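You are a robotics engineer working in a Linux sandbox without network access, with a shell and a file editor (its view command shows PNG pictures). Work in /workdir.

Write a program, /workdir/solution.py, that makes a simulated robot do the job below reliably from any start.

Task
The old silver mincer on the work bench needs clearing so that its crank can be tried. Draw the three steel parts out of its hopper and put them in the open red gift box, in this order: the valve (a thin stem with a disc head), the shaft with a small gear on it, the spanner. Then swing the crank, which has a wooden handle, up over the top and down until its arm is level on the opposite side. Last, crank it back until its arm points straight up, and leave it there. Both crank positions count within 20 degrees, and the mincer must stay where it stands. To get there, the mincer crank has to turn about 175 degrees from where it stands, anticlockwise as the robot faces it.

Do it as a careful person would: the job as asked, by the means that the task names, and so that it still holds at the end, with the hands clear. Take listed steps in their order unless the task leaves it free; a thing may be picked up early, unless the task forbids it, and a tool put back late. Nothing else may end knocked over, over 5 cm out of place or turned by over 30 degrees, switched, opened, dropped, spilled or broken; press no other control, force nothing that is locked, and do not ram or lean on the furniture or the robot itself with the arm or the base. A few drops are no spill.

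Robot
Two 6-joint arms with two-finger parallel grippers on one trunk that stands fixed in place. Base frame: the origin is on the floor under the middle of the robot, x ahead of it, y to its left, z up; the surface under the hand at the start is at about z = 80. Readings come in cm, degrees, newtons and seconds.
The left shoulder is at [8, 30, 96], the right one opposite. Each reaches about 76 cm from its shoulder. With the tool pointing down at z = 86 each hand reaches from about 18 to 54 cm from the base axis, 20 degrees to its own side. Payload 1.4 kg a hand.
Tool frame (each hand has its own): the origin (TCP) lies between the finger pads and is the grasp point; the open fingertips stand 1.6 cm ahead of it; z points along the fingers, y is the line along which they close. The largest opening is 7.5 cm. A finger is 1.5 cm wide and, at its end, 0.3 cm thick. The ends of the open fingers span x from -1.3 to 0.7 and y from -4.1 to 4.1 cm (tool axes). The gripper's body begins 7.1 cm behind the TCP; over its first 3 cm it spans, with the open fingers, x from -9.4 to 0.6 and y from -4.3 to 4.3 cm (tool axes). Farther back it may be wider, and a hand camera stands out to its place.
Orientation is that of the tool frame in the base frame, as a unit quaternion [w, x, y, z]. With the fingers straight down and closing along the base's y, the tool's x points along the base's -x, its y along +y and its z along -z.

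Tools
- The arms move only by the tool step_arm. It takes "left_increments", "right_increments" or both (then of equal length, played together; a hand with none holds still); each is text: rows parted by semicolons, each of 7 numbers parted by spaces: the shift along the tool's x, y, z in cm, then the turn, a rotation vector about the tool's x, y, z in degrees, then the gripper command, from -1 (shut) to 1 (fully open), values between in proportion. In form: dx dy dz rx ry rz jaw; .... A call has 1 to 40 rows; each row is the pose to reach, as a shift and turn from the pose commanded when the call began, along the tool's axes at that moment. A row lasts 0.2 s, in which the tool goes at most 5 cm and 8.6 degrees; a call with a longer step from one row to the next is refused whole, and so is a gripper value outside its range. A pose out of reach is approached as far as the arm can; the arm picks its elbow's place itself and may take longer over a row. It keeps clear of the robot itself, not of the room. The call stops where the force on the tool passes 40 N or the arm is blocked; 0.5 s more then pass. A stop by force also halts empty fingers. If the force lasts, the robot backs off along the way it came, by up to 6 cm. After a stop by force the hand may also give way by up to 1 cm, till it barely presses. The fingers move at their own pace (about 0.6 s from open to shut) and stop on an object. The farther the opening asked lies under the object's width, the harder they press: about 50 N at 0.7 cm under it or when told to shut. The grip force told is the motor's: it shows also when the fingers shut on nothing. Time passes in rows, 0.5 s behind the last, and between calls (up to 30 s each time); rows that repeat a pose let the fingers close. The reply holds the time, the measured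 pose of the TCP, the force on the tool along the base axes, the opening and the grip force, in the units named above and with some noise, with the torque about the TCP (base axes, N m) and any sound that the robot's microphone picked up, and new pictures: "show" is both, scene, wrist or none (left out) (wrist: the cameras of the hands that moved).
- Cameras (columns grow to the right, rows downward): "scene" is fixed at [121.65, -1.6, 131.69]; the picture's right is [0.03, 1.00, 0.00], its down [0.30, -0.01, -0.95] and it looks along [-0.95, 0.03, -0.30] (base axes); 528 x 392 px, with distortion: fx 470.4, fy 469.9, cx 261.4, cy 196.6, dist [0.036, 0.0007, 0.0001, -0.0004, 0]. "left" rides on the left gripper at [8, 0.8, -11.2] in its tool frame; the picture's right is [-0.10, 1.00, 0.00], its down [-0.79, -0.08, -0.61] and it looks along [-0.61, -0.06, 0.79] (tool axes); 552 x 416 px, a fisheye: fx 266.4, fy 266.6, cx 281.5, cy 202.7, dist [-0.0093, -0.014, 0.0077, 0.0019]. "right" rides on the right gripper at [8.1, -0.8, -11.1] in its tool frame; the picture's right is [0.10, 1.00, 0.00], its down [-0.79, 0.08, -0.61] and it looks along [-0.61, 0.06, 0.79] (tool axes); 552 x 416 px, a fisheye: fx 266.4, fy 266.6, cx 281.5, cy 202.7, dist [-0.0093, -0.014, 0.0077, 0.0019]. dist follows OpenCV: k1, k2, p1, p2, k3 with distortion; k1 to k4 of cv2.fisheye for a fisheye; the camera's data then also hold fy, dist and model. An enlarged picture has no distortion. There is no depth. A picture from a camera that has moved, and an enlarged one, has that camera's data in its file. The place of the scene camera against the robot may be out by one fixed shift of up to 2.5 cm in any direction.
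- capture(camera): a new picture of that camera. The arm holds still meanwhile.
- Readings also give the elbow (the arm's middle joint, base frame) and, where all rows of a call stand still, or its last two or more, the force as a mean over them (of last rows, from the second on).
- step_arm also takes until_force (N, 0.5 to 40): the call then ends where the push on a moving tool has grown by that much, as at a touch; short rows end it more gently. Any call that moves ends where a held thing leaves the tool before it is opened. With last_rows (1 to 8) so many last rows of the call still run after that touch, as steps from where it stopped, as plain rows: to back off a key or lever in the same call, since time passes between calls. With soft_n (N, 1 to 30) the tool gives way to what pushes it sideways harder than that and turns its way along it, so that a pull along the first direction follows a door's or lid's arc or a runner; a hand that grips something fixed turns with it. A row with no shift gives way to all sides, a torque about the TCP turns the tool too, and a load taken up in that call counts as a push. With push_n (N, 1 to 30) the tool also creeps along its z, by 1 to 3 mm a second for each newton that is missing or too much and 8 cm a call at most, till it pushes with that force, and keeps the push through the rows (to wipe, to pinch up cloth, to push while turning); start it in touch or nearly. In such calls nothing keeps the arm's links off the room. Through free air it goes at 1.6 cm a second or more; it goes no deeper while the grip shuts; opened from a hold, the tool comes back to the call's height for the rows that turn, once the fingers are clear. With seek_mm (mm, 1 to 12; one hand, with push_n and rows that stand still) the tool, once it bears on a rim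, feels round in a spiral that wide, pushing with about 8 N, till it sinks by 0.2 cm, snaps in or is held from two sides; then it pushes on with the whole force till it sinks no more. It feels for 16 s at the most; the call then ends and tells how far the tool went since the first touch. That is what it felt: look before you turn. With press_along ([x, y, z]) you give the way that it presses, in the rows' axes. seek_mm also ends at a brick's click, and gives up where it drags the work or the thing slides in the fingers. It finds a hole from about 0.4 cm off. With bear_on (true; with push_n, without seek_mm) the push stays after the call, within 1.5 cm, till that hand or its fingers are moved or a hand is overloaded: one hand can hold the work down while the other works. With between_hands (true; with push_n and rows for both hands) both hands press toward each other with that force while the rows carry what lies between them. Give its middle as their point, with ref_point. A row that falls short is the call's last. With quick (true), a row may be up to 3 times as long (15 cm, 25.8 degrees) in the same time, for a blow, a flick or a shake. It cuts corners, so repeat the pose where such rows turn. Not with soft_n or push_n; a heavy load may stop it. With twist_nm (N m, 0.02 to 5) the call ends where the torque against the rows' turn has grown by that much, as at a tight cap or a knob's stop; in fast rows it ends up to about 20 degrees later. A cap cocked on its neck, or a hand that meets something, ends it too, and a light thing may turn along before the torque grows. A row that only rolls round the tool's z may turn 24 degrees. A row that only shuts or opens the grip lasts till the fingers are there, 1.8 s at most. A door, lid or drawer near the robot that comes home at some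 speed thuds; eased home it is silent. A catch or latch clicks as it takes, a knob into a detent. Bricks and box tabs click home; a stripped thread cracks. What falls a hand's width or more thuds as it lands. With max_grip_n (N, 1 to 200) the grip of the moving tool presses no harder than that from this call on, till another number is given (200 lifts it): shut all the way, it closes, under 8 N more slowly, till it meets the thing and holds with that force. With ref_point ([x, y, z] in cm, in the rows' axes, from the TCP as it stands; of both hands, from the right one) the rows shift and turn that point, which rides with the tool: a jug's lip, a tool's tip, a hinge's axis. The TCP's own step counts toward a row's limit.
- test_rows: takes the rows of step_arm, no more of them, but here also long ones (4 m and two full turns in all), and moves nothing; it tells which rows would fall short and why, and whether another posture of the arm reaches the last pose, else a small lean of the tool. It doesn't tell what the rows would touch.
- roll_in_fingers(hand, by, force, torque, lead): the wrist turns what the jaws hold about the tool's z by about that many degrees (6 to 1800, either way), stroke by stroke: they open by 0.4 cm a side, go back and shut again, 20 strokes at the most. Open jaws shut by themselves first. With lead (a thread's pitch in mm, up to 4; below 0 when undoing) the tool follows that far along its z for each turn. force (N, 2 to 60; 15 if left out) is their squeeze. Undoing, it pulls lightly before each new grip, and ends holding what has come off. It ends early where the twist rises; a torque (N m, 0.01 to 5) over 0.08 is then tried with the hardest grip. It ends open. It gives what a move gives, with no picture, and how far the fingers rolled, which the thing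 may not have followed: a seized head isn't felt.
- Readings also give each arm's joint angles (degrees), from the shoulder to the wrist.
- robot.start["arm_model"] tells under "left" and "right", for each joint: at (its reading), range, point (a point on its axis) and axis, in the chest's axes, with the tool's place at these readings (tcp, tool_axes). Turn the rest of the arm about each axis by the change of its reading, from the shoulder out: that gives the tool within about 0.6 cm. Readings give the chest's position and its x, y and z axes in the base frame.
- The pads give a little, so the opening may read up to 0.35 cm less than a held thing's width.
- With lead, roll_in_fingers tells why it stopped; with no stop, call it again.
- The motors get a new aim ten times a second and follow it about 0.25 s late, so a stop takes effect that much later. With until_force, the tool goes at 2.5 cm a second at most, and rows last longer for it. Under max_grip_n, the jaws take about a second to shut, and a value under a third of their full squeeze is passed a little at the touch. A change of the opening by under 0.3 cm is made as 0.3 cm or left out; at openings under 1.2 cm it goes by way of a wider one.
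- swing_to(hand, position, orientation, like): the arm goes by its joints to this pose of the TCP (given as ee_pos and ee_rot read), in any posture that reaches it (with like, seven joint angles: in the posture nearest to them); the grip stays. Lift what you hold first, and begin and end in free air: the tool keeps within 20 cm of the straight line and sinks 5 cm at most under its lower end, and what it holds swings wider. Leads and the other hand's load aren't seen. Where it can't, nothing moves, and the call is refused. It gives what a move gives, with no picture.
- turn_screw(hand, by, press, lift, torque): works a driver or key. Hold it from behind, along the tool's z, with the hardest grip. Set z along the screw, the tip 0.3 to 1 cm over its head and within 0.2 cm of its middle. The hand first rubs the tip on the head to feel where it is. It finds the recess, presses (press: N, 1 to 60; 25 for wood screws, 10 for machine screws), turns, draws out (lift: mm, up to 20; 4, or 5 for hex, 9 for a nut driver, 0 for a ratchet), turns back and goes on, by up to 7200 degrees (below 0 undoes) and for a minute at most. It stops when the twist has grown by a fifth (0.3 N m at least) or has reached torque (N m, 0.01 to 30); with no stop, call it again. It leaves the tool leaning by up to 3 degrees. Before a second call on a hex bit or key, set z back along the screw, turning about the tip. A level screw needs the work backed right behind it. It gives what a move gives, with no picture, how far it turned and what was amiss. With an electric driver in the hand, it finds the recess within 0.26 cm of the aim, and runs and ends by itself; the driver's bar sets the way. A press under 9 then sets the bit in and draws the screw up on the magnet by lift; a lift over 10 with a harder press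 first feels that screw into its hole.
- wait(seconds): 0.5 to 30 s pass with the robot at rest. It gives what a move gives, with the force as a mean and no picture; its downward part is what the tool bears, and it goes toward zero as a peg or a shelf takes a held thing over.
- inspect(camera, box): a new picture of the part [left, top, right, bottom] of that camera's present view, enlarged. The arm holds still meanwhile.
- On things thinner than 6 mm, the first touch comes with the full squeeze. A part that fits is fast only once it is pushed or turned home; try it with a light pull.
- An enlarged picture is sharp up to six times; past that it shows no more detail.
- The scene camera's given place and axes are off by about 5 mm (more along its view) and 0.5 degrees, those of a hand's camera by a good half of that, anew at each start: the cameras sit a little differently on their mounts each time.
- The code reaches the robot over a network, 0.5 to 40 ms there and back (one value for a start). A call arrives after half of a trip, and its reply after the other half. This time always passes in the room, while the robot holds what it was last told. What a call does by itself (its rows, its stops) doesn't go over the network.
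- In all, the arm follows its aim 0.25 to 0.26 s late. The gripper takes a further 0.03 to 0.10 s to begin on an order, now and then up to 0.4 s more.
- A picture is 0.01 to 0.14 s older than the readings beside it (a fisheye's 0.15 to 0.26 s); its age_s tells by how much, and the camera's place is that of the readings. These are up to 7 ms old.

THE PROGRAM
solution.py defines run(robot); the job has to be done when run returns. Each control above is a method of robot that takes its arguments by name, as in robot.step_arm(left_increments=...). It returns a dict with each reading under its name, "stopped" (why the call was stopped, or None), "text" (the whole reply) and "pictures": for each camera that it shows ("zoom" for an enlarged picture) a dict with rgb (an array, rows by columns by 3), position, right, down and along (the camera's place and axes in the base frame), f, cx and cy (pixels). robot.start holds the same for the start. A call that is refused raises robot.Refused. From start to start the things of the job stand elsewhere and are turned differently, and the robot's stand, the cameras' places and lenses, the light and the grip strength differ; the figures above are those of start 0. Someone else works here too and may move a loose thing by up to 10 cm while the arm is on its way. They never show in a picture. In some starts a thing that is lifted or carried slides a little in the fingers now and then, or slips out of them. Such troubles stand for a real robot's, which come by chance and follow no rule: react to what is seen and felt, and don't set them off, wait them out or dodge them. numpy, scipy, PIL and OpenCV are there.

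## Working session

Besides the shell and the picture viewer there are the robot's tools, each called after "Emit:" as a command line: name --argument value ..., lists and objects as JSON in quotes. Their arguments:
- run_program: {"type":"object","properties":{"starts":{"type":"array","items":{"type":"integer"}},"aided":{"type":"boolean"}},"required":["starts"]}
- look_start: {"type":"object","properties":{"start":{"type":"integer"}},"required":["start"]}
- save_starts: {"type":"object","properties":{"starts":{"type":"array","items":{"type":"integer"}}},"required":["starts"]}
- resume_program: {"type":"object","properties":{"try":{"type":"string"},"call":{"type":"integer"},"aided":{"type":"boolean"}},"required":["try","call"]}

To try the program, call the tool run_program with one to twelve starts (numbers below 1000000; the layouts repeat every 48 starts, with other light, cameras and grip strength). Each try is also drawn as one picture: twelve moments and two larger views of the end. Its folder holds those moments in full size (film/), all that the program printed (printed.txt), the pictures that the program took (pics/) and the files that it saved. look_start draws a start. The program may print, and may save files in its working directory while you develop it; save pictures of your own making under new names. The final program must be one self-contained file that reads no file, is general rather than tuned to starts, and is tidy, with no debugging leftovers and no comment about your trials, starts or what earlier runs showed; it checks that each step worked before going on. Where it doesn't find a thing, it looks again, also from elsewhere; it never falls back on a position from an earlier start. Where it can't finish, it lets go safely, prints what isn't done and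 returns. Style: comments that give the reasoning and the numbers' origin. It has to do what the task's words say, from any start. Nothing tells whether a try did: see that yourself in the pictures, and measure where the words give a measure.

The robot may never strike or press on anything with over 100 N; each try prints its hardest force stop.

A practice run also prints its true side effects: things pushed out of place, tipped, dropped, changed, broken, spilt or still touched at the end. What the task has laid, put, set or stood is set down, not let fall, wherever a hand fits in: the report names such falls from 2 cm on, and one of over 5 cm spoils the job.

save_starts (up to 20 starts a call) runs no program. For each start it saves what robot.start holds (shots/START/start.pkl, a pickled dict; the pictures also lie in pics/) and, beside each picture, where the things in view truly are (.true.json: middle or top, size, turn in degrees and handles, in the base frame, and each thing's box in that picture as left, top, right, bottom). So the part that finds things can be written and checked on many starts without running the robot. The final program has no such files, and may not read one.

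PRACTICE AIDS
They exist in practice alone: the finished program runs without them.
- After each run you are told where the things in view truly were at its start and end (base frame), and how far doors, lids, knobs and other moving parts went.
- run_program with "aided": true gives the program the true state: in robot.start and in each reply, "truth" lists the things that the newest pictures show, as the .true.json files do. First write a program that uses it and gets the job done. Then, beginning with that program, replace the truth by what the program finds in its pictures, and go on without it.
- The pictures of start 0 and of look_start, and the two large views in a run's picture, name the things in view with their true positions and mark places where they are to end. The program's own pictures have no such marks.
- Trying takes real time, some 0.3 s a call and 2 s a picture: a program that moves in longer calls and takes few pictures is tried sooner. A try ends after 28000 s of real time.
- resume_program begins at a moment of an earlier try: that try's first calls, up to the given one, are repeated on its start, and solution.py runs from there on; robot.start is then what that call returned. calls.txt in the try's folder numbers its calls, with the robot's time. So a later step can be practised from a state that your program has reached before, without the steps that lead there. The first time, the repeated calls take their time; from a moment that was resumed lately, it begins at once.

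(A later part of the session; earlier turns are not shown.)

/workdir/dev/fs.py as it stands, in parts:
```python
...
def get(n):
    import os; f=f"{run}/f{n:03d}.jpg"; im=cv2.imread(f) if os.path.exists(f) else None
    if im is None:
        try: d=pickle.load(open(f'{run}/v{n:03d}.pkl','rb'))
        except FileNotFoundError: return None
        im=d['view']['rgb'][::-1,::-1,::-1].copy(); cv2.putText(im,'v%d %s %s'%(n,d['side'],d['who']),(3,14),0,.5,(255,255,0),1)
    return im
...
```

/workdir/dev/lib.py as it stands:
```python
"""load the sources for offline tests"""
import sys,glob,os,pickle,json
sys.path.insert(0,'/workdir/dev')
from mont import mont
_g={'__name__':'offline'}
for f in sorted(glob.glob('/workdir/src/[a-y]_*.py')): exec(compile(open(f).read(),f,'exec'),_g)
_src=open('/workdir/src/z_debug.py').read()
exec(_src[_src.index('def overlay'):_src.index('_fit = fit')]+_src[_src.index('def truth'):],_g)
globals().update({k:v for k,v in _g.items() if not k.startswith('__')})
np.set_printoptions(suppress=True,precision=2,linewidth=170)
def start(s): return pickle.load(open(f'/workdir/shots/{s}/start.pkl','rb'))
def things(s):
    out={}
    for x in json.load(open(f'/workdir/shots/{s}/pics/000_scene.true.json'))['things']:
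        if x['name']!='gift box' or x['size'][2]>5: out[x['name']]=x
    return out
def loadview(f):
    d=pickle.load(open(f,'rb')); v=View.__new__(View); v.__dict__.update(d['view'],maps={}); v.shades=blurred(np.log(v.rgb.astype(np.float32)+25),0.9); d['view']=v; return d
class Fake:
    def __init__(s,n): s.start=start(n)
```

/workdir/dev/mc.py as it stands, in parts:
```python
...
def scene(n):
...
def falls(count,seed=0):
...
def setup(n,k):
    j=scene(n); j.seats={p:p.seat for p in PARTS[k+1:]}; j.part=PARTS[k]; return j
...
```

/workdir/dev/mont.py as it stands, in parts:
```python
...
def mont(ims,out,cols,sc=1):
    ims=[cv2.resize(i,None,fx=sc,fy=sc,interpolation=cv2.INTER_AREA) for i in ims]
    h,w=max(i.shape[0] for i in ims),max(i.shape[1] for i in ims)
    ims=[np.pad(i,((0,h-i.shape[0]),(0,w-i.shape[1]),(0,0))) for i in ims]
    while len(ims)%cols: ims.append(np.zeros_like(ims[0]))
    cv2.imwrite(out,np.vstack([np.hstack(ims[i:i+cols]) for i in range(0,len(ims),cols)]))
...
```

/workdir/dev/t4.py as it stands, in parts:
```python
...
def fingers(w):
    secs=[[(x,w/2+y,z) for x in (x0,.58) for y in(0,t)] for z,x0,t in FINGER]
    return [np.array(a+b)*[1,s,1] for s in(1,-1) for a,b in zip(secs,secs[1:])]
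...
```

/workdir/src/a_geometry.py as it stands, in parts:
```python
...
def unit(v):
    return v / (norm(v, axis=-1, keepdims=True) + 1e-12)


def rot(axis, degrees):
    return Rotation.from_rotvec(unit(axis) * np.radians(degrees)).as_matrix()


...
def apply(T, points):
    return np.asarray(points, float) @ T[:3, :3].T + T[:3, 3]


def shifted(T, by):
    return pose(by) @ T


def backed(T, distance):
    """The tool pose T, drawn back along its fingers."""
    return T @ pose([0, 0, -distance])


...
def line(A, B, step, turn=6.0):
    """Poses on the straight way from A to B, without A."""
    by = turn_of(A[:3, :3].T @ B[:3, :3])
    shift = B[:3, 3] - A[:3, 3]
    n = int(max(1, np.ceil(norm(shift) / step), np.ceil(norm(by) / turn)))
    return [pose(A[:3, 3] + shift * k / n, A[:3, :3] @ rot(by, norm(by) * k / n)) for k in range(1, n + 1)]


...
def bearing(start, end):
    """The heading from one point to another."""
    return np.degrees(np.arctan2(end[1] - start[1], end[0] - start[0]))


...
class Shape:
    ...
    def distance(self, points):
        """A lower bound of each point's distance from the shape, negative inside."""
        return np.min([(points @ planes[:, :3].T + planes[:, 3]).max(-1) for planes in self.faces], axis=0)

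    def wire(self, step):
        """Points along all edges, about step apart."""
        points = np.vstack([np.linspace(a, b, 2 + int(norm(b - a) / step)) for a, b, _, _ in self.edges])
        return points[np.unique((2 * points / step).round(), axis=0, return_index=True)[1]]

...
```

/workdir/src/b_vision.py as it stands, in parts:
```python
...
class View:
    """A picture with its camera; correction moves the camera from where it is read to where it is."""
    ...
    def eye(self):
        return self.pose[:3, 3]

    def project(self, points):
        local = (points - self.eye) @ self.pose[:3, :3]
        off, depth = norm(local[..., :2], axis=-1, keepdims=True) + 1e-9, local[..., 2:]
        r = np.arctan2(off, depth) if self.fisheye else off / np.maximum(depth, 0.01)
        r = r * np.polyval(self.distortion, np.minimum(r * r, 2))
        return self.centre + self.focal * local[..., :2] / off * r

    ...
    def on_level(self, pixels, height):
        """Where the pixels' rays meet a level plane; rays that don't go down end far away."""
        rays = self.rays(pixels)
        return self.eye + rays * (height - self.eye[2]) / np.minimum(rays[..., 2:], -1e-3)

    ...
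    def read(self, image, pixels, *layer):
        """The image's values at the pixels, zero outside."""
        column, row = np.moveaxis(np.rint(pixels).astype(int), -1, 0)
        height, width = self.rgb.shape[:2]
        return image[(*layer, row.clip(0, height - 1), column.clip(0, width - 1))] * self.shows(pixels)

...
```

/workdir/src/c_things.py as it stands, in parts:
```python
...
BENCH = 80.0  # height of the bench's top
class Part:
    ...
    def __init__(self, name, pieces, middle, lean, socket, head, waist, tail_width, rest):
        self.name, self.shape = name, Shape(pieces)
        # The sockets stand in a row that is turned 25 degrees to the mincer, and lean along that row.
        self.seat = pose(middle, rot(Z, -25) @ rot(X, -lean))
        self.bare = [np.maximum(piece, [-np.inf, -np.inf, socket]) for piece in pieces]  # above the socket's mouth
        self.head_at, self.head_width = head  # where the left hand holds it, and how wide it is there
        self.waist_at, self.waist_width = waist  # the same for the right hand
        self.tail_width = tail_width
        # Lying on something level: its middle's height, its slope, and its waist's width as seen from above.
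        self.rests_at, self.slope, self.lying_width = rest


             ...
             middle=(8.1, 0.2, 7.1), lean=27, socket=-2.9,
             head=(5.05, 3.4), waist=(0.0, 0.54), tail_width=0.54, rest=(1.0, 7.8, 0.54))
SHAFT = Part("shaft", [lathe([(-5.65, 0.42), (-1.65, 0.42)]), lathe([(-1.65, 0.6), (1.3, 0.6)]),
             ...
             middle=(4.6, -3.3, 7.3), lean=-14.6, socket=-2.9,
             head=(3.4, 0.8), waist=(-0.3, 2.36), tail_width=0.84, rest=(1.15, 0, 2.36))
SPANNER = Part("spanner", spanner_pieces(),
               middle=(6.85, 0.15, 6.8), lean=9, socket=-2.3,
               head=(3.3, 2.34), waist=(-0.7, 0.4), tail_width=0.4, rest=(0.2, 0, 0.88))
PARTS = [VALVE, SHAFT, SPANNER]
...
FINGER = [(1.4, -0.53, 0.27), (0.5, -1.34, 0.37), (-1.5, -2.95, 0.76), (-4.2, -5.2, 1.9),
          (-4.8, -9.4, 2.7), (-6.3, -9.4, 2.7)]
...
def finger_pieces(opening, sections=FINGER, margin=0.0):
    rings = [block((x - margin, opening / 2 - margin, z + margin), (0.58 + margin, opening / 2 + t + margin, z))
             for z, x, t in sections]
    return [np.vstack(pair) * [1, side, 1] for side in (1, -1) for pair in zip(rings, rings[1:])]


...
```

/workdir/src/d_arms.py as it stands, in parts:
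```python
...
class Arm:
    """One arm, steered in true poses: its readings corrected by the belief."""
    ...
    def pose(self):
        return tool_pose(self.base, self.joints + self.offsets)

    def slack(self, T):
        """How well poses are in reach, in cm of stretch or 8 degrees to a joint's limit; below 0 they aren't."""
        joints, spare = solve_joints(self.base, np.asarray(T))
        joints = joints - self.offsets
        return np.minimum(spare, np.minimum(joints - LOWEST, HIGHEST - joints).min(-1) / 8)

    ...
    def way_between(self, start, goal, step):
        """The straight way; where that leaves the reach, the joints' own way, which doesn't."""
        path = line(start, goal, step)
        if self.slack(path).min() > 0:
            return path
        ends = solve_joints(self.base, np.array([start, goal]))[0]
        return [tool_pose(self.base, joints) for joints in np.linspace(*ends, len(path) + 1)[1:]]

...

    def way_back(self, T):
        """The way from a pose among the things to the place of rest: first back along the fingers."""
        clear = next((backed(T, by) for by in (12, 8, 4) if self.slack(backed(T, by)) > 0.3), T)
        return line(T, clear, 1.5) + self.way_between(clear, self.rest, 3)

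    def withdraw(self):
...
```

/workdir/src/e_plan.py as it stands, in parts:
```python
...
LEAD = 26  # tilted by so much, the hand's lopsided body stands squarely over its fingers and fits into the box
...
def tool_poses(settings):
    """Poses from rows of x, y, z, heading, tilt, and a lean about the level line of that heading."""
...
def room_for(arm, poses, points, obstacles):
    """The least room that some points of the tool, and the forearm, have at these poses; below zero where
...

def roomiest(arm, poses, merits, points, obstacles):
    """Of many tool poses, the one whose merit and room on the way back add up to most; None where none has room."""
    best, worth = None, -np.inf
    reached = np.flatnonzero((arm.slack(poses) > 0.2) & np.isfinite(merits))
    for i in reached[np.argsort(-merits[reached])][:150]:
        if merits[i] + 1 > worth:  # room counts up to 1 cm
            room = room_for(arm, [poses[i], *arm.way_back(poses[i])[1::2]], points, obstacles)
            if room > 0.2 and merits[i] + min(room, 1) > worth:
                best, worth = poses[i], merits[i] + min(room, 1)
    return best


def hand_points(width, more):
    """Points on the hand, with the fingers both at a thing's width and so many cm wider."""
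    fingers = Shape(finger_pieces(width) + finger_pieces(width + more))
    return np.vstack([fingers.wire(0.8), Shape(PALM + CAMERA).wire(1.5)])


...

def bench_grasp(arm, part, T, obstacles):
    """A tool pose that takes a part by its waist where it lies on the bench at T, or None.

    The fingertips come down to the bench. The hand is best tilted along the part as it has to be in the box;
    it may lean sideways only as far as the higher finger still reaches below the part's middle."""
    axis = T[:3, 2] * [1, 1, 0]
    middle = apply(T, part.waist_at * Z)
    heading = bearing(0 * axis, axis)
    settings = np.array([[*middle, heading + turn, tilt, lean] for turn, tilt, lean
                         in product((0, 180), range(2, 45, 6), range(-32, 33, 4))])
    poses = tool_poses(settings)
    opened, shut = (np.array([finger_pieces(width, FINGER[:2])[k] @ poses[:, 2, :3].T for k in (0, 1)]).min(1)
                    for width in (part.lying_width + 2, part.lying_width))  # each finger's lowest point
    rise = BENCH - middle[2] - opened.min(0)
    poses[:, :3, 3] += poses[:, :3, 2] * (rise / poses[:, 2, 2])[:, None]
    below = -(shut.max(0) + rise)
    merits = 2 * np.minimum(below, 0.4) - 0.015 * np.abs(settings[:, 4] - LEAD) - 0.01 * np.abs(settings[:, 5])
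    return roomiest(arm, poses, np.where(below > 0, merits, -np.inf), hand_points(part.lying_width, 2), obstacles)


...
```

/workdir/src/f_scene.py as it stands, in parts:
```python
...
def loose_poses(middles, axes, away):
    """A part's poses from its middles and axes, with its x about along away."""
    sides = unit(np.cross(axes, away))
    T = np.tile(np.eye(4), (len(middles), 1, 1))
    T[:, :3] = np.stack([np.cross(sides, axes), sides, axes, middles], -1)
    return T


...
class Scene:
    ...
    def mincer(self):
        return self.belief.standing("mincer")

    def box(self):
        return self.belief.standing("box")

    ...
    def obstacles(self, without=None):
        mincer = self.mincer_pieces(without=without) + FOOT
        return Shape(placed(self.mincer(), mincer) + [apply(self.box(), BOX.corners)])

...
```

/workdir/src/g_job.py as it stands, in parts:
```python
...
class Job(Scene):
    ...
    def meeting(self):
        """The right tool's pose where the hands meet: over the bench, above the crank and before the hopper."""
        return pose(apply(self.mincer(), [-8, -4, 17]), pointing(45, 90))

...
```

```bash
cd /workdir; cp -r src src_039; python - <<'E'
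import re
def sub(f,a,b):
    s=open(f).read(); assert s.count(a)==1,(f,a,s.count(a)); open(f,'w').write(s.replace(a,b))
f='src/c_things.py'
sub(f,'''        # Lying on something level: its middle's height, its slope, and its waist's width as seen from above.
        self.rests_at, self.slope, self.lying_width = rest
''','''        self.rests_at, self.slope = rest  # lying on something level: its middle's height, and its slope

    def lying_width(self, at):
        """Its width as seen from above, where a finger covers it about a place on its z."""
        points = self.shape.wire(0.5)
        return 2 * points[np.abs(points[:, 2] - at) < 1.5, 1].max()
''')
sub(f,'rest=(1.0, 7.8, 0.54)','rest=(1.0, 7.8)'); sub(f,'rest=(1.15, 0, 2.36)','rest=(1.15, 0)'); sub(f,'rest=(0.2, 0, 0.88)','rest=(0.2, 0)')

f='src/d_arms.py'
sub(f,'''    def way_back(self, T):
        """The way from a pose among the things to the place of rest: first back along the fingers."""
        clear = next((backed(T, by) for by in (12, 8, 4) if self.slack(backed(T, by)) > 0.3), T)
        return line(T, clear, 1.5) + self.way_between(clear, self.rest, 3)
''','''    def way_back(self, T, goal=None):
        """The way from a pose among the things to the place of rest, or to a goal: first back along the fingers."""
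        clear = next((backed(T, by) for by in (12, 8, 4) if self.slack(backed(T, by)) > 0.3), T)
        return line(T, clear, 1.5) + self.way_between(clear, self.rest if goal is None else goal, 3)
''')

f='src/e_plan.py'
s=open(f).read()
a=s.index('def roomiest'); b=s.index('def hand_points')
s=s[:a]+'''def low_way(start, end):
    """The straight way between two tool poses on the bench, 1 cm over it."""
    return [shifted(T, Z) for T in (start, *line(start, end, 2))]


def roomiest(arm, poses, merits, points, obstacles, start=None):
    """Of many tool poses, the one whose merit and room add up to most; None where none has room. The room counts
    on the way back, and on the low way from a start if one is given."""
    best, worth = None, -np.inf
    reached = np.flatnonzero((arm.slack(poses) > 0.2) & np.isfinite(merits))
    for i in reached[np.argsort(-merits[reached])]:
        room = room_for(arm, [poses[i]], points, obstacles) if merits[i] + 1 > worth else 0  # it counts up to 1 cm
        if room > 0.2:
            way = arm.way_back(poses[i])[1::2] + ([] if start is None else low_way(start, poses[i]))
            room = min(room, room_for(arm, way, points, obstacles), 1)
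            if room > 0.2 and merits[i] + room > worth:
                best, worth = poses[i], merits[i] + room
    return best


'''+s[b:]
a=s.index('def bench_grasp')
s=s[:a]+'''def bench_grasp(arm, T, width, more, obstacles):
    """A tool pose that takes a part of some width at T on the bench, with the fingers so much more open; or None.

    The fingertips come down to the bench. The hand is best tilted along the part as it has to be in the box;
    it may lean sideways only as far as the higher finger still reaches below the part's middle."""
    middle, heading = T[:3, 3], bearing(0 * Z, T[:3, 2])
    settings = np.array([[*middle, heading + turn, tilt, lean] for turn, tilt, lean
                         in product((0, 180), range(-16, 45, 6), range(-32, 33, 4))])
    poses = tool_poses(settings)
    opened, shut = (np.array([finger_pieces(opening, FINGER[:2])[k] @ poses[:, 2, :3].T for k in (0, 1)]).min(1)
                    for opening in (width + more, width))  # each finger's lowest point
    rise = BENCH - middle[2] - opened.min(0)
    poses[:, :3, 3] += poses[:, :3, 2] * (rise / poses[:, 2, 2])[:, None]
    below = -(shut.max(0) + rise)
    merits = 2 * np.minimum(below, 0.4) - 0.015 * np.abs(settings[:, 4] - LEAD) - 0.01 * np.abs(settings[:, 5])
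    return roomiest(arm, poses, np.where(below > 0, merits, -np.inf), hand_points(width, more), obstacles)


def bench_place(arm, part, held, mincer, taker, obstacles, start=None):
    """A tool pose that lays a held part on the free bench before the mincer, in the taker's reach; or None."""
    spots = apply(mincer, list(product((-12, -9), range(-32, 21, 4), [0])))
    settings = np.array([[x, y, BENCH, bearing(taker.base, (x, y)) + turn, tilt, 0] for (x, y, _), turn, tilt
                         in product(spots, (30, 0, -30, -60), range(-6, 45, 10))])
    poses, carried = tool_poses(settings), apply(held, part.shape.wire(1.0))
    points = np.vstack([carried, hand_points(arm.width, 1.2)])
    poses[:, 2, 3] += 0.1 - (poses[:, 2, :3] @ points.T).min(1)
    poses[:, :2, 3] -= (poses[:, :3, :3] @ held[:3, 3])[:, :2]
    fall = (poses @ held)[:, 2, 3] - BENCH - part.rests_at
    settings[:, 2], settings[:, 4] = BENCH + 1.5, LEAD
    merits = 0.5 * np.minimum(taker.slack(tool_poses(settings)), 2) - 0.5 * fall
    return roomiest(arm, poses, merits, points, obstacles, start)

'''
open(f,'w').write(s)
E
cd dev; cat > mc3.py <<'E'
from mc import *
import collections
def plan(j,T):
    part,ob=j.part,j.obstacles(); notes=[]
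    for skew,arm,at in product((0,20,-20,40,-40),(j.right,j.left),(part.waist_at,-4.2,4.2)):
        spot=pose(apply(T,at*Z),rot(Z,skew)@T[:3,:3]); turned=spot@pose(-at*Z)
        if ob.distance(apply(turned,part.shape.wire(1.0))).min()<0: continue
        w=part.lying_width(at); g=bench_grasp(arm,spot,w,2+0.06*abs(skew),ob)
        if g is None: continue
        held=inv(g)@turned; pts=np.vstack([apply(held,part.shape.wire(1.0)),hand_points(w,0.1)]); arm.width=w
        sq=skew==0 and arm is j.right and at==part.waist_at
        tag='%s %d %.1f room %.1f'%(arm.side,skew,at,room_for(arm,[g,*arm.way_back(g)],hand_points(w,2),ob))
        if sq and room_for(arm,arm.way_back(g,j.meeting())[1:],pts,ob)>0.2: return 'meet',tag,notes,None
        if sq and room_for(arm,arm.way_back(g)[1:],pts,ob)>0.2: return 'sqrest',tag,notes,None
        p=bench_place(arm,part,held,j.mincer(),j.right,ob,g)
        if p is not None: return 'drag',tag,notes,p@held
        if room_for(arm,arm.way_back(g)[1:],pts,ob)>0.2: return 'rest',tag,notes,None
        notes.append('noexit')
    return None,'',notes,None
if __name__=='__main__':
  c=collections.Counter()
  for n,k,T in falls(200)[int(sys.argv[1])::2]:
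    j=setup(n,k); t=time.time(); r=plan(j,T); t=time.time()-t; then=''
    if r[0]=='drag':
        P=r[3]; ax=unit(P[:3,2]*[1,1,0]); s=np.radians(j.part.slope)
        T2=loose_poses(np.array([[*P[:2,3],80+j.part.rests_at]]),np.array([np.cos(s)*ax+np.sin(s)*Z]),-Z)[0]
        then=plan(j,T2)[0]
    c[r[0],then,len(r[2])>0]+=1
    if r[0]!='meet': print(n,j.part.name,(inv(j.mincer())@T)[:2,3],'yaw %.0f'%bearing(0*Z,T[:3,2]),'px',j.mincer()[0,3].round(),r[:2],len(r[2]),then,'' if r[3] is None else (inv(j.mincer())@r[3])[:3,3],'%.1fs'%t,flush=True)
  print(c)
E
export OMP_NUM_THREADS=1 OPENBLAS_NUM_THREADS=1; python -c "
from lib import *
for p in PARTS: print([p.lying_width(a).round(2) for a in (p.waist_at,-4.2,4.2)])"; (timeout 560 python mc3.py 0 > /tmp/a0 &  timeout 560 python mc3.py 1 > /tmp/a1; wait); cat /tmp/a0; tail -1 /tmp/a1
```

```text
[np.float64(0.55), np.float64(0.55), np.float64(3.42)]
[np.float64(2.38), np.float64(0.85), np.float64(0.9)]
[np.float64(0.88), np.float64(0.88), np.float64(2.34)]
21 shaft [-4.61 -8.83] yaw -146 px 65.0 ('drag', 'right 0 -4.2 room 0.3') 0 meet [-12.    -8.    -9.42] 1.2s
30 shaft [ -1.75 -10.08] yaw -120 px 60.0 ('drag', 'right 0 4.2 room 0.3') 0 meet [-9.   -8.   -9.42] 7.1s
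26 spanner [  7.59 -17.6 ] yaw 152 px 60.0 (None, '') 0   0.5s
11 spanner [ -6.66 -19.02] yaw 141 px 60.0 ('drag', 'right -20 -0.7 room 0.6') 0 meet [-12.   -28.   -10.26] 1.9s
47 spanner [ -5.24 -12.24] yaw 9 px 60.0 ('rest', 'left -40 -4.2 room 0.4') 1   31.4s
31 shaft [  0.98 -29.62] yaw -135 px 65.0 ('drag', 'right 0 4.2 room 0.3') 0 meet [-12.   -24.    -9.31] 8.0s
4 valve [  4.48 -11.99] yaw -14 px 60.0 (None, '') 0   1.4s
27 shaft [  1.55 -10.6 ] yaw 3 px 60.0 ('drag', 'right 20 -4.2 room 0.4') 0 meet [-12.   -12.    -9.41] 6.3s
12 spanner [-13.49 -17.28] yaw -138 px 55.0 (None, '') 0   1.2s
19 spanner [-5.38 -7.27] yaw -127 px 65.0 ('drag', 'right -20 -0.7 room 0.7') 0 meet [-12.    -8.   -10.37] 0.9s
6 valve [ -0.68 -19.96] yaw -2 px 60.0 (None, '') 0   1.4s
7 spanner [  4.6  -22.58] yaw 65 px 60.0 ('drag', 'right -20 -0.7 room 0.7') 0 meet [-12.   -28.   -10.32] 8.0s
12 shaft [ 0.72 -7.07] yaw 179 px 55.0 ('drag', 'right 0 4.2 room 0.3') 0 meet [-9.   -4.   -9.42] 8.8s
17 spanner [-4.57 -6.7 ] yaw -57 px 60.0 ('drag', 'left 0 -0.7 room 0.4') 0 meet [-12.   -16.   -10.37] 2.6s
28 spanner [ -4.92 -10.6 ] yaw -128 px 60.0 ('rest', 'left 40 4.2 room 0.3') 0   20.1s
25 shaft [-2.41 -6.32] yaw 177 px 60.0 ('drag', 'right 0 4.2 room 1.5') 0 meet [-9.   -8.   -9.36] 0.8s
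44 spanner [-5.52 -1.53] yaw -115 px 65.0 ('drag', 'right -20 -0.7 room 0.7') 0 meet [-12.   -12.   -10.37] 1.0s
6 shaft [ 1.53 -9.33] yaw -147 px 60.0 ('drag', 'right 0 4.2 room 0.6') 0 meet [ -9.   -12.    -9.42] 0.6s
9 shaft [ -4.53 -12.66] yaw 49 px 55.0 ('drag', 'right 0 -4.2 room 0.7') 0 meet [-9.    8.   -9.39] 18.6s
44 valve [  0.09 -15.06] yaw -166 px 65.0 (None, '') 0   1.1s
2 shaft [ -6.25 -14.48] yaw 1 px 65.0 ('drag', 'right 0 -4.2 room 1.0') 0 meet [-12.    -8.    -9.37] 4.0s
28 spanner [ -1.89 -10.74] yaw 172 px 60.0 ('drag', 'right 0 4.2 room 0.9') 0 meet [ -9.  -12.  -10.4] 0.7s
45 shaft [ -2.72 -12.09] yaw 153 px 65.0 ('drag', 'right 0 4.2 room 1.0') 0 meet [-9.   -8.   -9.41] 0.8s
6 spanner [ -9.07 -19.52] yaw -151 px 60.0 ('drag', 'right 0 4.2 room 0.9') 0 meet [-12.   -24.   -10.23] 6.2s
0 valve [ 8.31 -6.04] yaw -173 px 55.0 (None, '') 0   0.7s
15 shaft [ -7.79 -23.93] yaw -168 px 60.0 ('drag', 'right 0 -0.3 room -0.4') 0 meet [ -9.   -24.    -9.38] 2.6s
19 spanner [  4.92 -23.94] yaw 12 px 65.0 (None, '') 0   0.4s
18 spanner [11.47  8.08] yaw 129 px 60.0 ('drag', 'left 20 4.2 room 1.4') 0 meet [-12.     4.   -10.12] 6.4s
45 shaft [ -3.91 -19.22] yaw 30 px 65.0 ('drag', 'right 0 -4.2 room 1.4') 0 meet [-12.   -28.    -9.41] 0.5s
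26 spanner [ -5.65 -10.92] yaw -122 px 60.0 (None, '') 0   0.9s
20 valve [  2.98 -18.  ] yaw 66 px 60.0 ('drag', 'right 20 0.0 room 0.3') 0 meet [-12.   -28.    -8.68] 0.8s
5 valve [  5.6  -30.71] yaw -64 px 60.0 (None, '') 0   1.0s
14 valve [ -1.98 -18.42] yaw 121 px 55.0 ('drag', 'right 0 4.2 room 0.3') 0 meet [-12.    -4.    -7.09] 2.8s
25 spanner [ -5.83 -19.6 ] yaw 95 px 60.0 ('sqrest', 'right 0 -0.7 room 0.5') 0   0.4s
9 valve [  9.92 -10.68] yaw -9 px 55.0 ('rest', 'right 40 0.0 room 0.7') 1   47.9s
22 valve [ -2.84 -19.25] yaw -69 px 65.0 (None, '') 0   1.3s
1 spanner [ -4.18 -17.34] yaw 17 px 65.0 (None, '') 0   0.6s
45 spanner [ -4.72 -21.83] yaw 122 px 65.0 ('drag', 'right -40 4.2 room 0.6') 0 meet [-12.   -24.    -9.76] 1.3s
27 shaft [  7.47 -12.83] yaw -40 px 60.0 (None, '') 0   0.8s
45 shaft [ -8.49 -13.67] yaw 110 px 65.0 ('drag', 'right 0 -0.3 room 1.2') 0 meet [-12.    -8.    -8.01] 2.3s
0 spanner [-6.24  6.18] yaw -28 px 55.0 ('drag', 'left 0 -0.7 room 1.6') 0 meet [-12.   -12.   -10.35] 0.2s
26 spanner [  4.55 -23.72] yaw 165 px 60.0 ('sqrest', 'right 0 -0.7 room 0.6') 0   0.3s
30 spanner [ 3.26 -7.59] yaw -157 px 60.0 (None, '') 0   0.3s
46 shaft [ -6.15 -19.4 ] yaw 65 px 65.0 ('drag', 'right 0 -4.2 room 0.9') 0 meet [-12.   -24.    -9.35] 9.1s
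Counter({('meet', '', False): 56, ('drag', 'meet', False): 26, (None, '', False): 13, ('rest', '', True): 2, ('sqrest', '', False): 2, ('rest', '', False): 1})
Counter({('meet', '', False): 60, ('drag', 'meet', False): 20, (None, '', False): 15, ('rest', '', False): 3, (None, '', True): 1, ('rest', '', True): 1})
```

```bash
cd /workdir/dev; cat > mc4.py <<'E'
from mc import *
import collections, lib
G=lib._g
none=set()
for f in ('/tmp/a0','/tmp/a1'):
    for l in open(f):
        if "(None, '')" in l and not l.startswith('Counter'): none.add(l[:l.index('yaw')].strip())
F=[(n,k,T) for n,k,T in falls(200) if ('%d %s %s'%(n,PARTS[k].name,(inv(scene(n).mincer())@T)[:2,3])) in none]
pickle.dump(F,open('none.pkl','wb'))
orig=Arm.way_back
def up(self,T,goal=None):
    clear=next((shifted(T,by*Z) for by in (18,14,10) if self.slack(shifted(T,by*Z))>0.3),T)
    return line(T,clear,1.5)+self.way_between(clear,self.rest,3)
def far(self,T,goal=None):
    clear=next((backed(T,by) for by in (20,16,12,8,4) if self.slack(backed(T,by))>0.3),T)
    return line(T,clear,1.5)+self.way_between(clear,self.rest,3)
def short(self,T,goal=None):
    clear=backed(T,4)
    return line(T,clear,1.5)+self.way_between(clear,self.rest,3)
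def level(self,T,goal=None):
    a=backed(T,3); clear=shifted(a,-8*X)
    return line(T,a,1.5)+line(a,clear,1.5)+self.way_between(clear,self.rest,3)
def anyg(j,T,spots,chk=True,skews=(0,20,-20,40,-40)):
    part,ob=j.part,j.obstacles()
    for skew,arm,at in product(skews,(j.right,j.left),spots):
        spot=pose(apply(T,at*Z),rot(Z,skew)@T[:3,:3]); turned=spot@pose(-at*Z)
        if chk and ob.distance(apply(turned,part.shape.wire(1.0))).min()<0: continue
        if bench_grasp(arm,spot,part.lying_width(at),2+0.06*abs(skew),ob) is not None: return 1
    return 0
tot=collections.Counter()
for n,k,T in F[int(sys.argv[1])::2]:
    j=setup(n,k); s3=(j.part.waist_at,-4.2,4.2); r={}
    Arm.way_back=orig
    r['5spots']=anyg(j,T,(-2.2,2.2)); r['tips']=anyg(j,T,(-4.9,4.9)); r['nochk']=anyg(j,T,s3,False); r['sk']=anyg(j,T,s3,skews=(10,-10,30,-30))
    for w in (up,far,short,level):
        Arm.way_back=w; r[w.__name__]=anyg(j,T,s3)
    tot.update(r); tot['any']+=any(r.values()); tot['n']+=1
    print(n,j.part.name,(inv(j.mincer())@T)[:2,3],'yaw %.0f'%bearing(0*Z,T[:3,2]),'px',j.mincer()[0,3].round(),[k for k in r if r[k]],flush=True)
print(tot)
E
export OMP_NUM_THREADS=1 OPENBLAS_NUM_THREADS=1; (timeout 560 python mc4.py 0 > /tmp/b0 &  timeout 560 python mc4.py 1 > /tmp/b1; wait); cat /tmp/b0 /tmp/b1
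```

```text
2 shaft [11.27 -7.86] yaw -13 px 65.0 []
4 valve [  4.48 -11.99] yaw -14 px 60.0 []
12 spanner [-13.49 -17.28] yaw -138 px 55.0 ['tips', 'nochk', 'level']
6 valve [ -0.68 -19.96] yaw -2 px 60.0 []
33 spanner [ -5.12 -14.57] yaw -164 px 60.0 []
14 spanner [  1.84 -22.37] yaw 138 px 55.0 []
31 spanner [  8.35 -16.45] yaw 177 px 65.0 []
45 spanner [  0.07 -19.22] yaw 115 px 65.0 []
38 spanner [-3.02 -4.88] yaw 90 px 60.0 []
13 spanner [ -2.5  -14.66] yaw 16 px 55.0 []
5 valve [  5.6  -30.71] yaw -64 px 60.0 ['up']
22 valve [ -2.84 -19.25] yaw -69 px 65.0 []
27 shaft [  7.47 -12.83] yaw -40 px 60.0 []
8 valve [  2.15 -13.7 ] yaw -150 px 60.0 []
30 spanner [ 3.26 -7.59] yaw -157 px 60.0 []
Counter({'n': 15, 'any': 2, 'tips': 1, 'nochk': 1, 'up': 1, 'level': 1, '5spots': 0, 'sk': 0, 'far': 0, 'short': 0})
26 spanner [  7.59 -17.6 ] yaw 152 px 60.0 ['up', 'short']
43 spanner [ -4.   -18.03] yaw -176 px 55.0 []
10 valve [ -5.2 -25.2] yaw -29 px 60.0 []
47 spanner [ -0.16 -12.54] yaw 137 px 60.0 ['tips', 'level']
6 valve [ 6.39 -8.41] yaw -156 px 60.0 []
44 valve [  0.09 -15.06] yaw -166 px 65.0 []
29 valve [ -3.74 -23.42] yaw 121 px 65.0 ['5spots', 'nochk', 'sk', 'far']
0 valve [ 8.31 -6.04] yaw -173 px 55.0 []
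19 spanner [  4.92 -23.94] yaw 12 px 65.0 []
26 spanner [ -5.65 -10.92] yaw -122 px 60.0 ['level']
1 spanner [ -9.07 -23.  ] yaw 179 px 65.0 []
1 spanner [ -4.18 -17.34] yaw 17 px 65.0 []
24 spanner [  1.96 -12.02] yaw -130 px 55.0 []
18 valve [  2.06 -13.66] yaw 153 px 60.0 ['tips']
Counter({'n': 14, 'any': 5, 'tips': 2, 'level': 2, '5spots': 1, 'nochk': 1, 'sk': 1, 'up': 1, 'far': 1, 'short': 1})
```

```bash
cd /workdir/dev; python - <<'E'
from mc import *
r={}
for n in range(48):
    j=scene(n); px=int(j.mincer()[0,3]); r.setdefault(px,[]).append((round(j.box()[0,3]-j.mincer()[0,3]),round(j.box()[1,3]),n))
for k in r: print(k,sorted(r[k]))
E
```

```text
55 [(-8, -22, 24), (-8, -21, 34), (-7, -25, 12), (-5, -37, 41), (-4, -39, 32), (-4, -16, 42), (-2, -40, 13), (-1, -19, 3), (-1, -16, 0), (0, -44, 9), (1, -43, 43), (1, -22, 36), (1, -15, 40), (3, -31, 14)]
65 [(-15, -23, 35), (-12, -23, 1), (-11, -25, 29), (-11, -18, 21), (-7, -15, 23), (-6, -42, 46), (-6, -26, 19), (-5, -36, 31), (-5, -34, 2), (-3, -43, 16), (-3, -40, 45), (-1, -38, 39), (0, -21, 44), (4, -25, 22)]
60 [(-12, -27, 10), (-12, -26, 4), (-11, -36, 15), (-9, -22, 33), (-7, -41, 38), (-6, -34, 17), (-5, -33, 8), (-5, -19, 30), (-4, -43, 47), (-4, -37, 25), (-4, -28, 37), (-4, -15, 18), (-3, -36, 27), (-2, -32, 5), (-2, -25, 6), (0, -38, 20), (0, -36, 11), (1, -41, 26), (3, -26, 28), (6, -37, 7)]
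```

```bash
cd /workdir/dev; python - <<'E'
from mc import *
for n in (24,34,35,1,10,4,15,22,7):
    j=scene(n); t=things(n); print(n,j.mincer()[:2,3],t['strap drawer']['centre'],t['gift box']['centre'],t['gift box']['yaw'])
mont([cv2.imread(f'../shots/{n}/pics/000_{c}.png') for n in (35,10) for c in ('scene','right')],'/tmp/m.png',2,1.2)
E
```

```text
24 [55.2  5.1] [55.7, -30.0, 66.9] [47.2, -22.4, 84.8] -153.0
34 [55.2  5.1] [55.7, -30.0, 66.9] [46.9, -21.2, 84.8] -69.0
35 [65.2 10.1] [65.7, -25.0, 66.9] [50.4, -23.1, 84.8] -93.0
1 [65.2 10.1] [65.7, -25.0, 66.9] [53.3, -23.0, 84.8] -88.0
10 [60.2  5.1] [60.7, -30.0, 66.9] [48.3, -27.0, 84.8] 105.0
4 [60.2 10.1] [60.7, -25.0, 66.9] [48.6, -26.1, 84.8] 4.0
15 [60.2  0.1] [60.7, -35.0, 66.9] [48.9, -36.3, 84.8] -103.0
22 [65.2 10.1] [65.7, -25.0, 66.9] [69.2, -24.9, 84.8] 168.0
7 [60.2  0.1] [60.7, -35.0, 66.9] [66.6, -37.0, 84.8] 175.0
```

View /tmp/m.png

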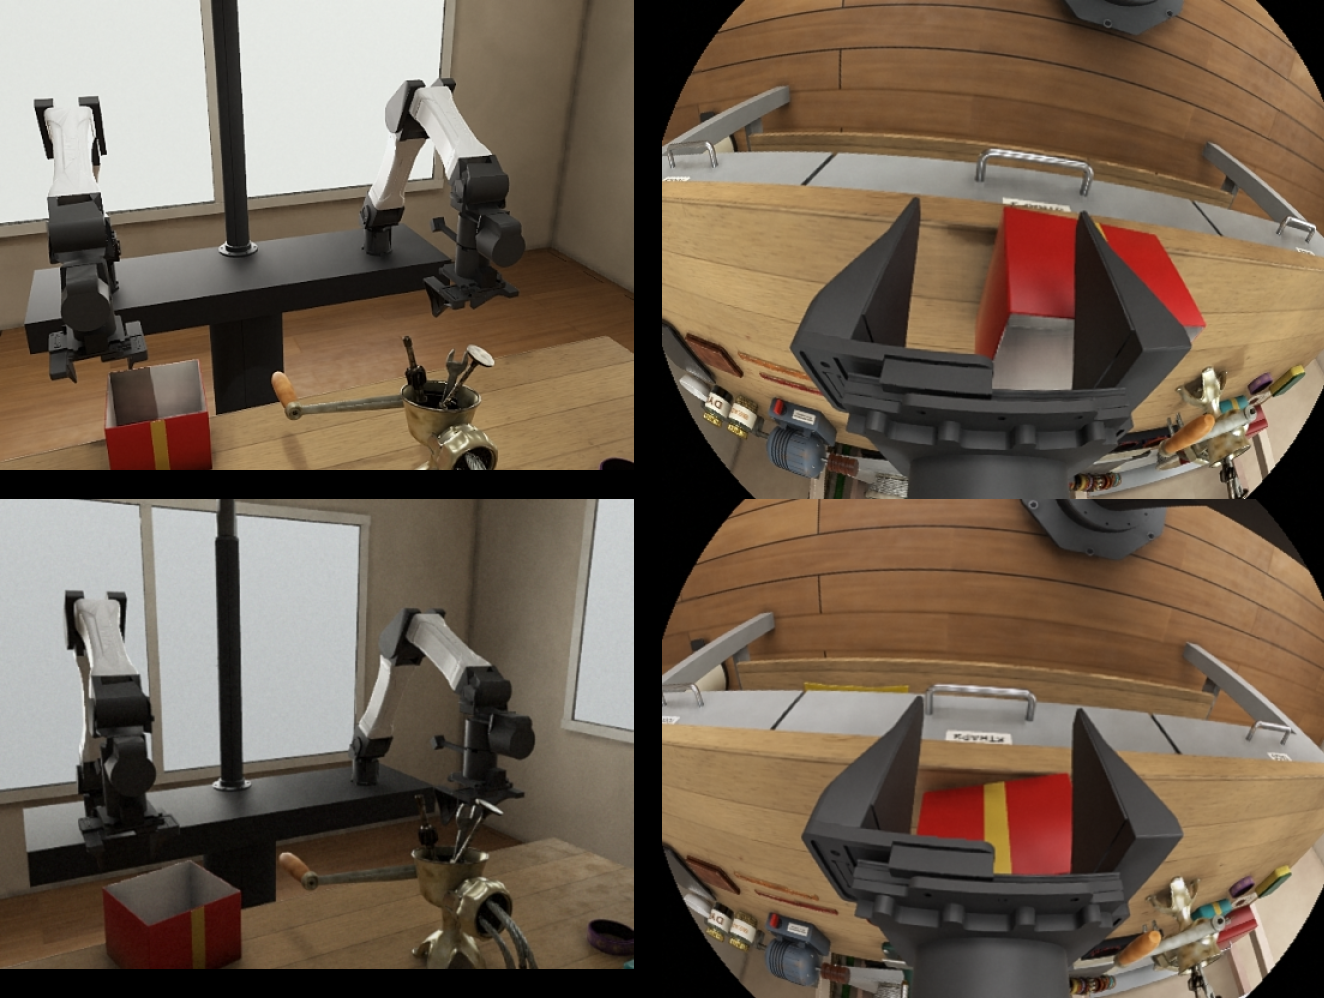

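```bash
cd /workdir/dev; python - <<'E'
from mc import *
for n,px in ((35,[(330/1.2,393/1.2),(580/1.2,342/1.2),(260/1.2,407/1.2)]),(10,[(330/1.2,(915-499)/1.2),(520/1.2,(858-499)/1.2)])):
    v=View(start(n)['pictures']['scene'],np.eye(4)); j=scene(n)
    print(n,v.on_level(np.array(px),80)-j.mincer()[:3,3])
v=View(start(35)['pictures']['scene'],np.eye(4)); im=v.rgb[...,::-1].copy(); j=scene(35)
im=cv2.resize(im,None,fx=2,fy=2)
for dx,c in ((-18,(0,255,0)),(-22,(255,0,0))):
    for u in v.project(np.array([[65.2+dx,y,80] for y in range(-30,60)])): cv2.circle(im,tuple((2*u+.5).astype(int)),1,c,-1)
cv2.imwrite('/tmp/m.png',im[500:])
E
```

```text
35 [[-16.7   -6.39 -10.7 ]
 [-17.46  41.63 -10.7 ]
 [-16.67 -17.77 -10.7 ]]
10 [[ -9.81  -9.77 -10.7 ]
 [-11.57  31.31 -10.7 ]]
```

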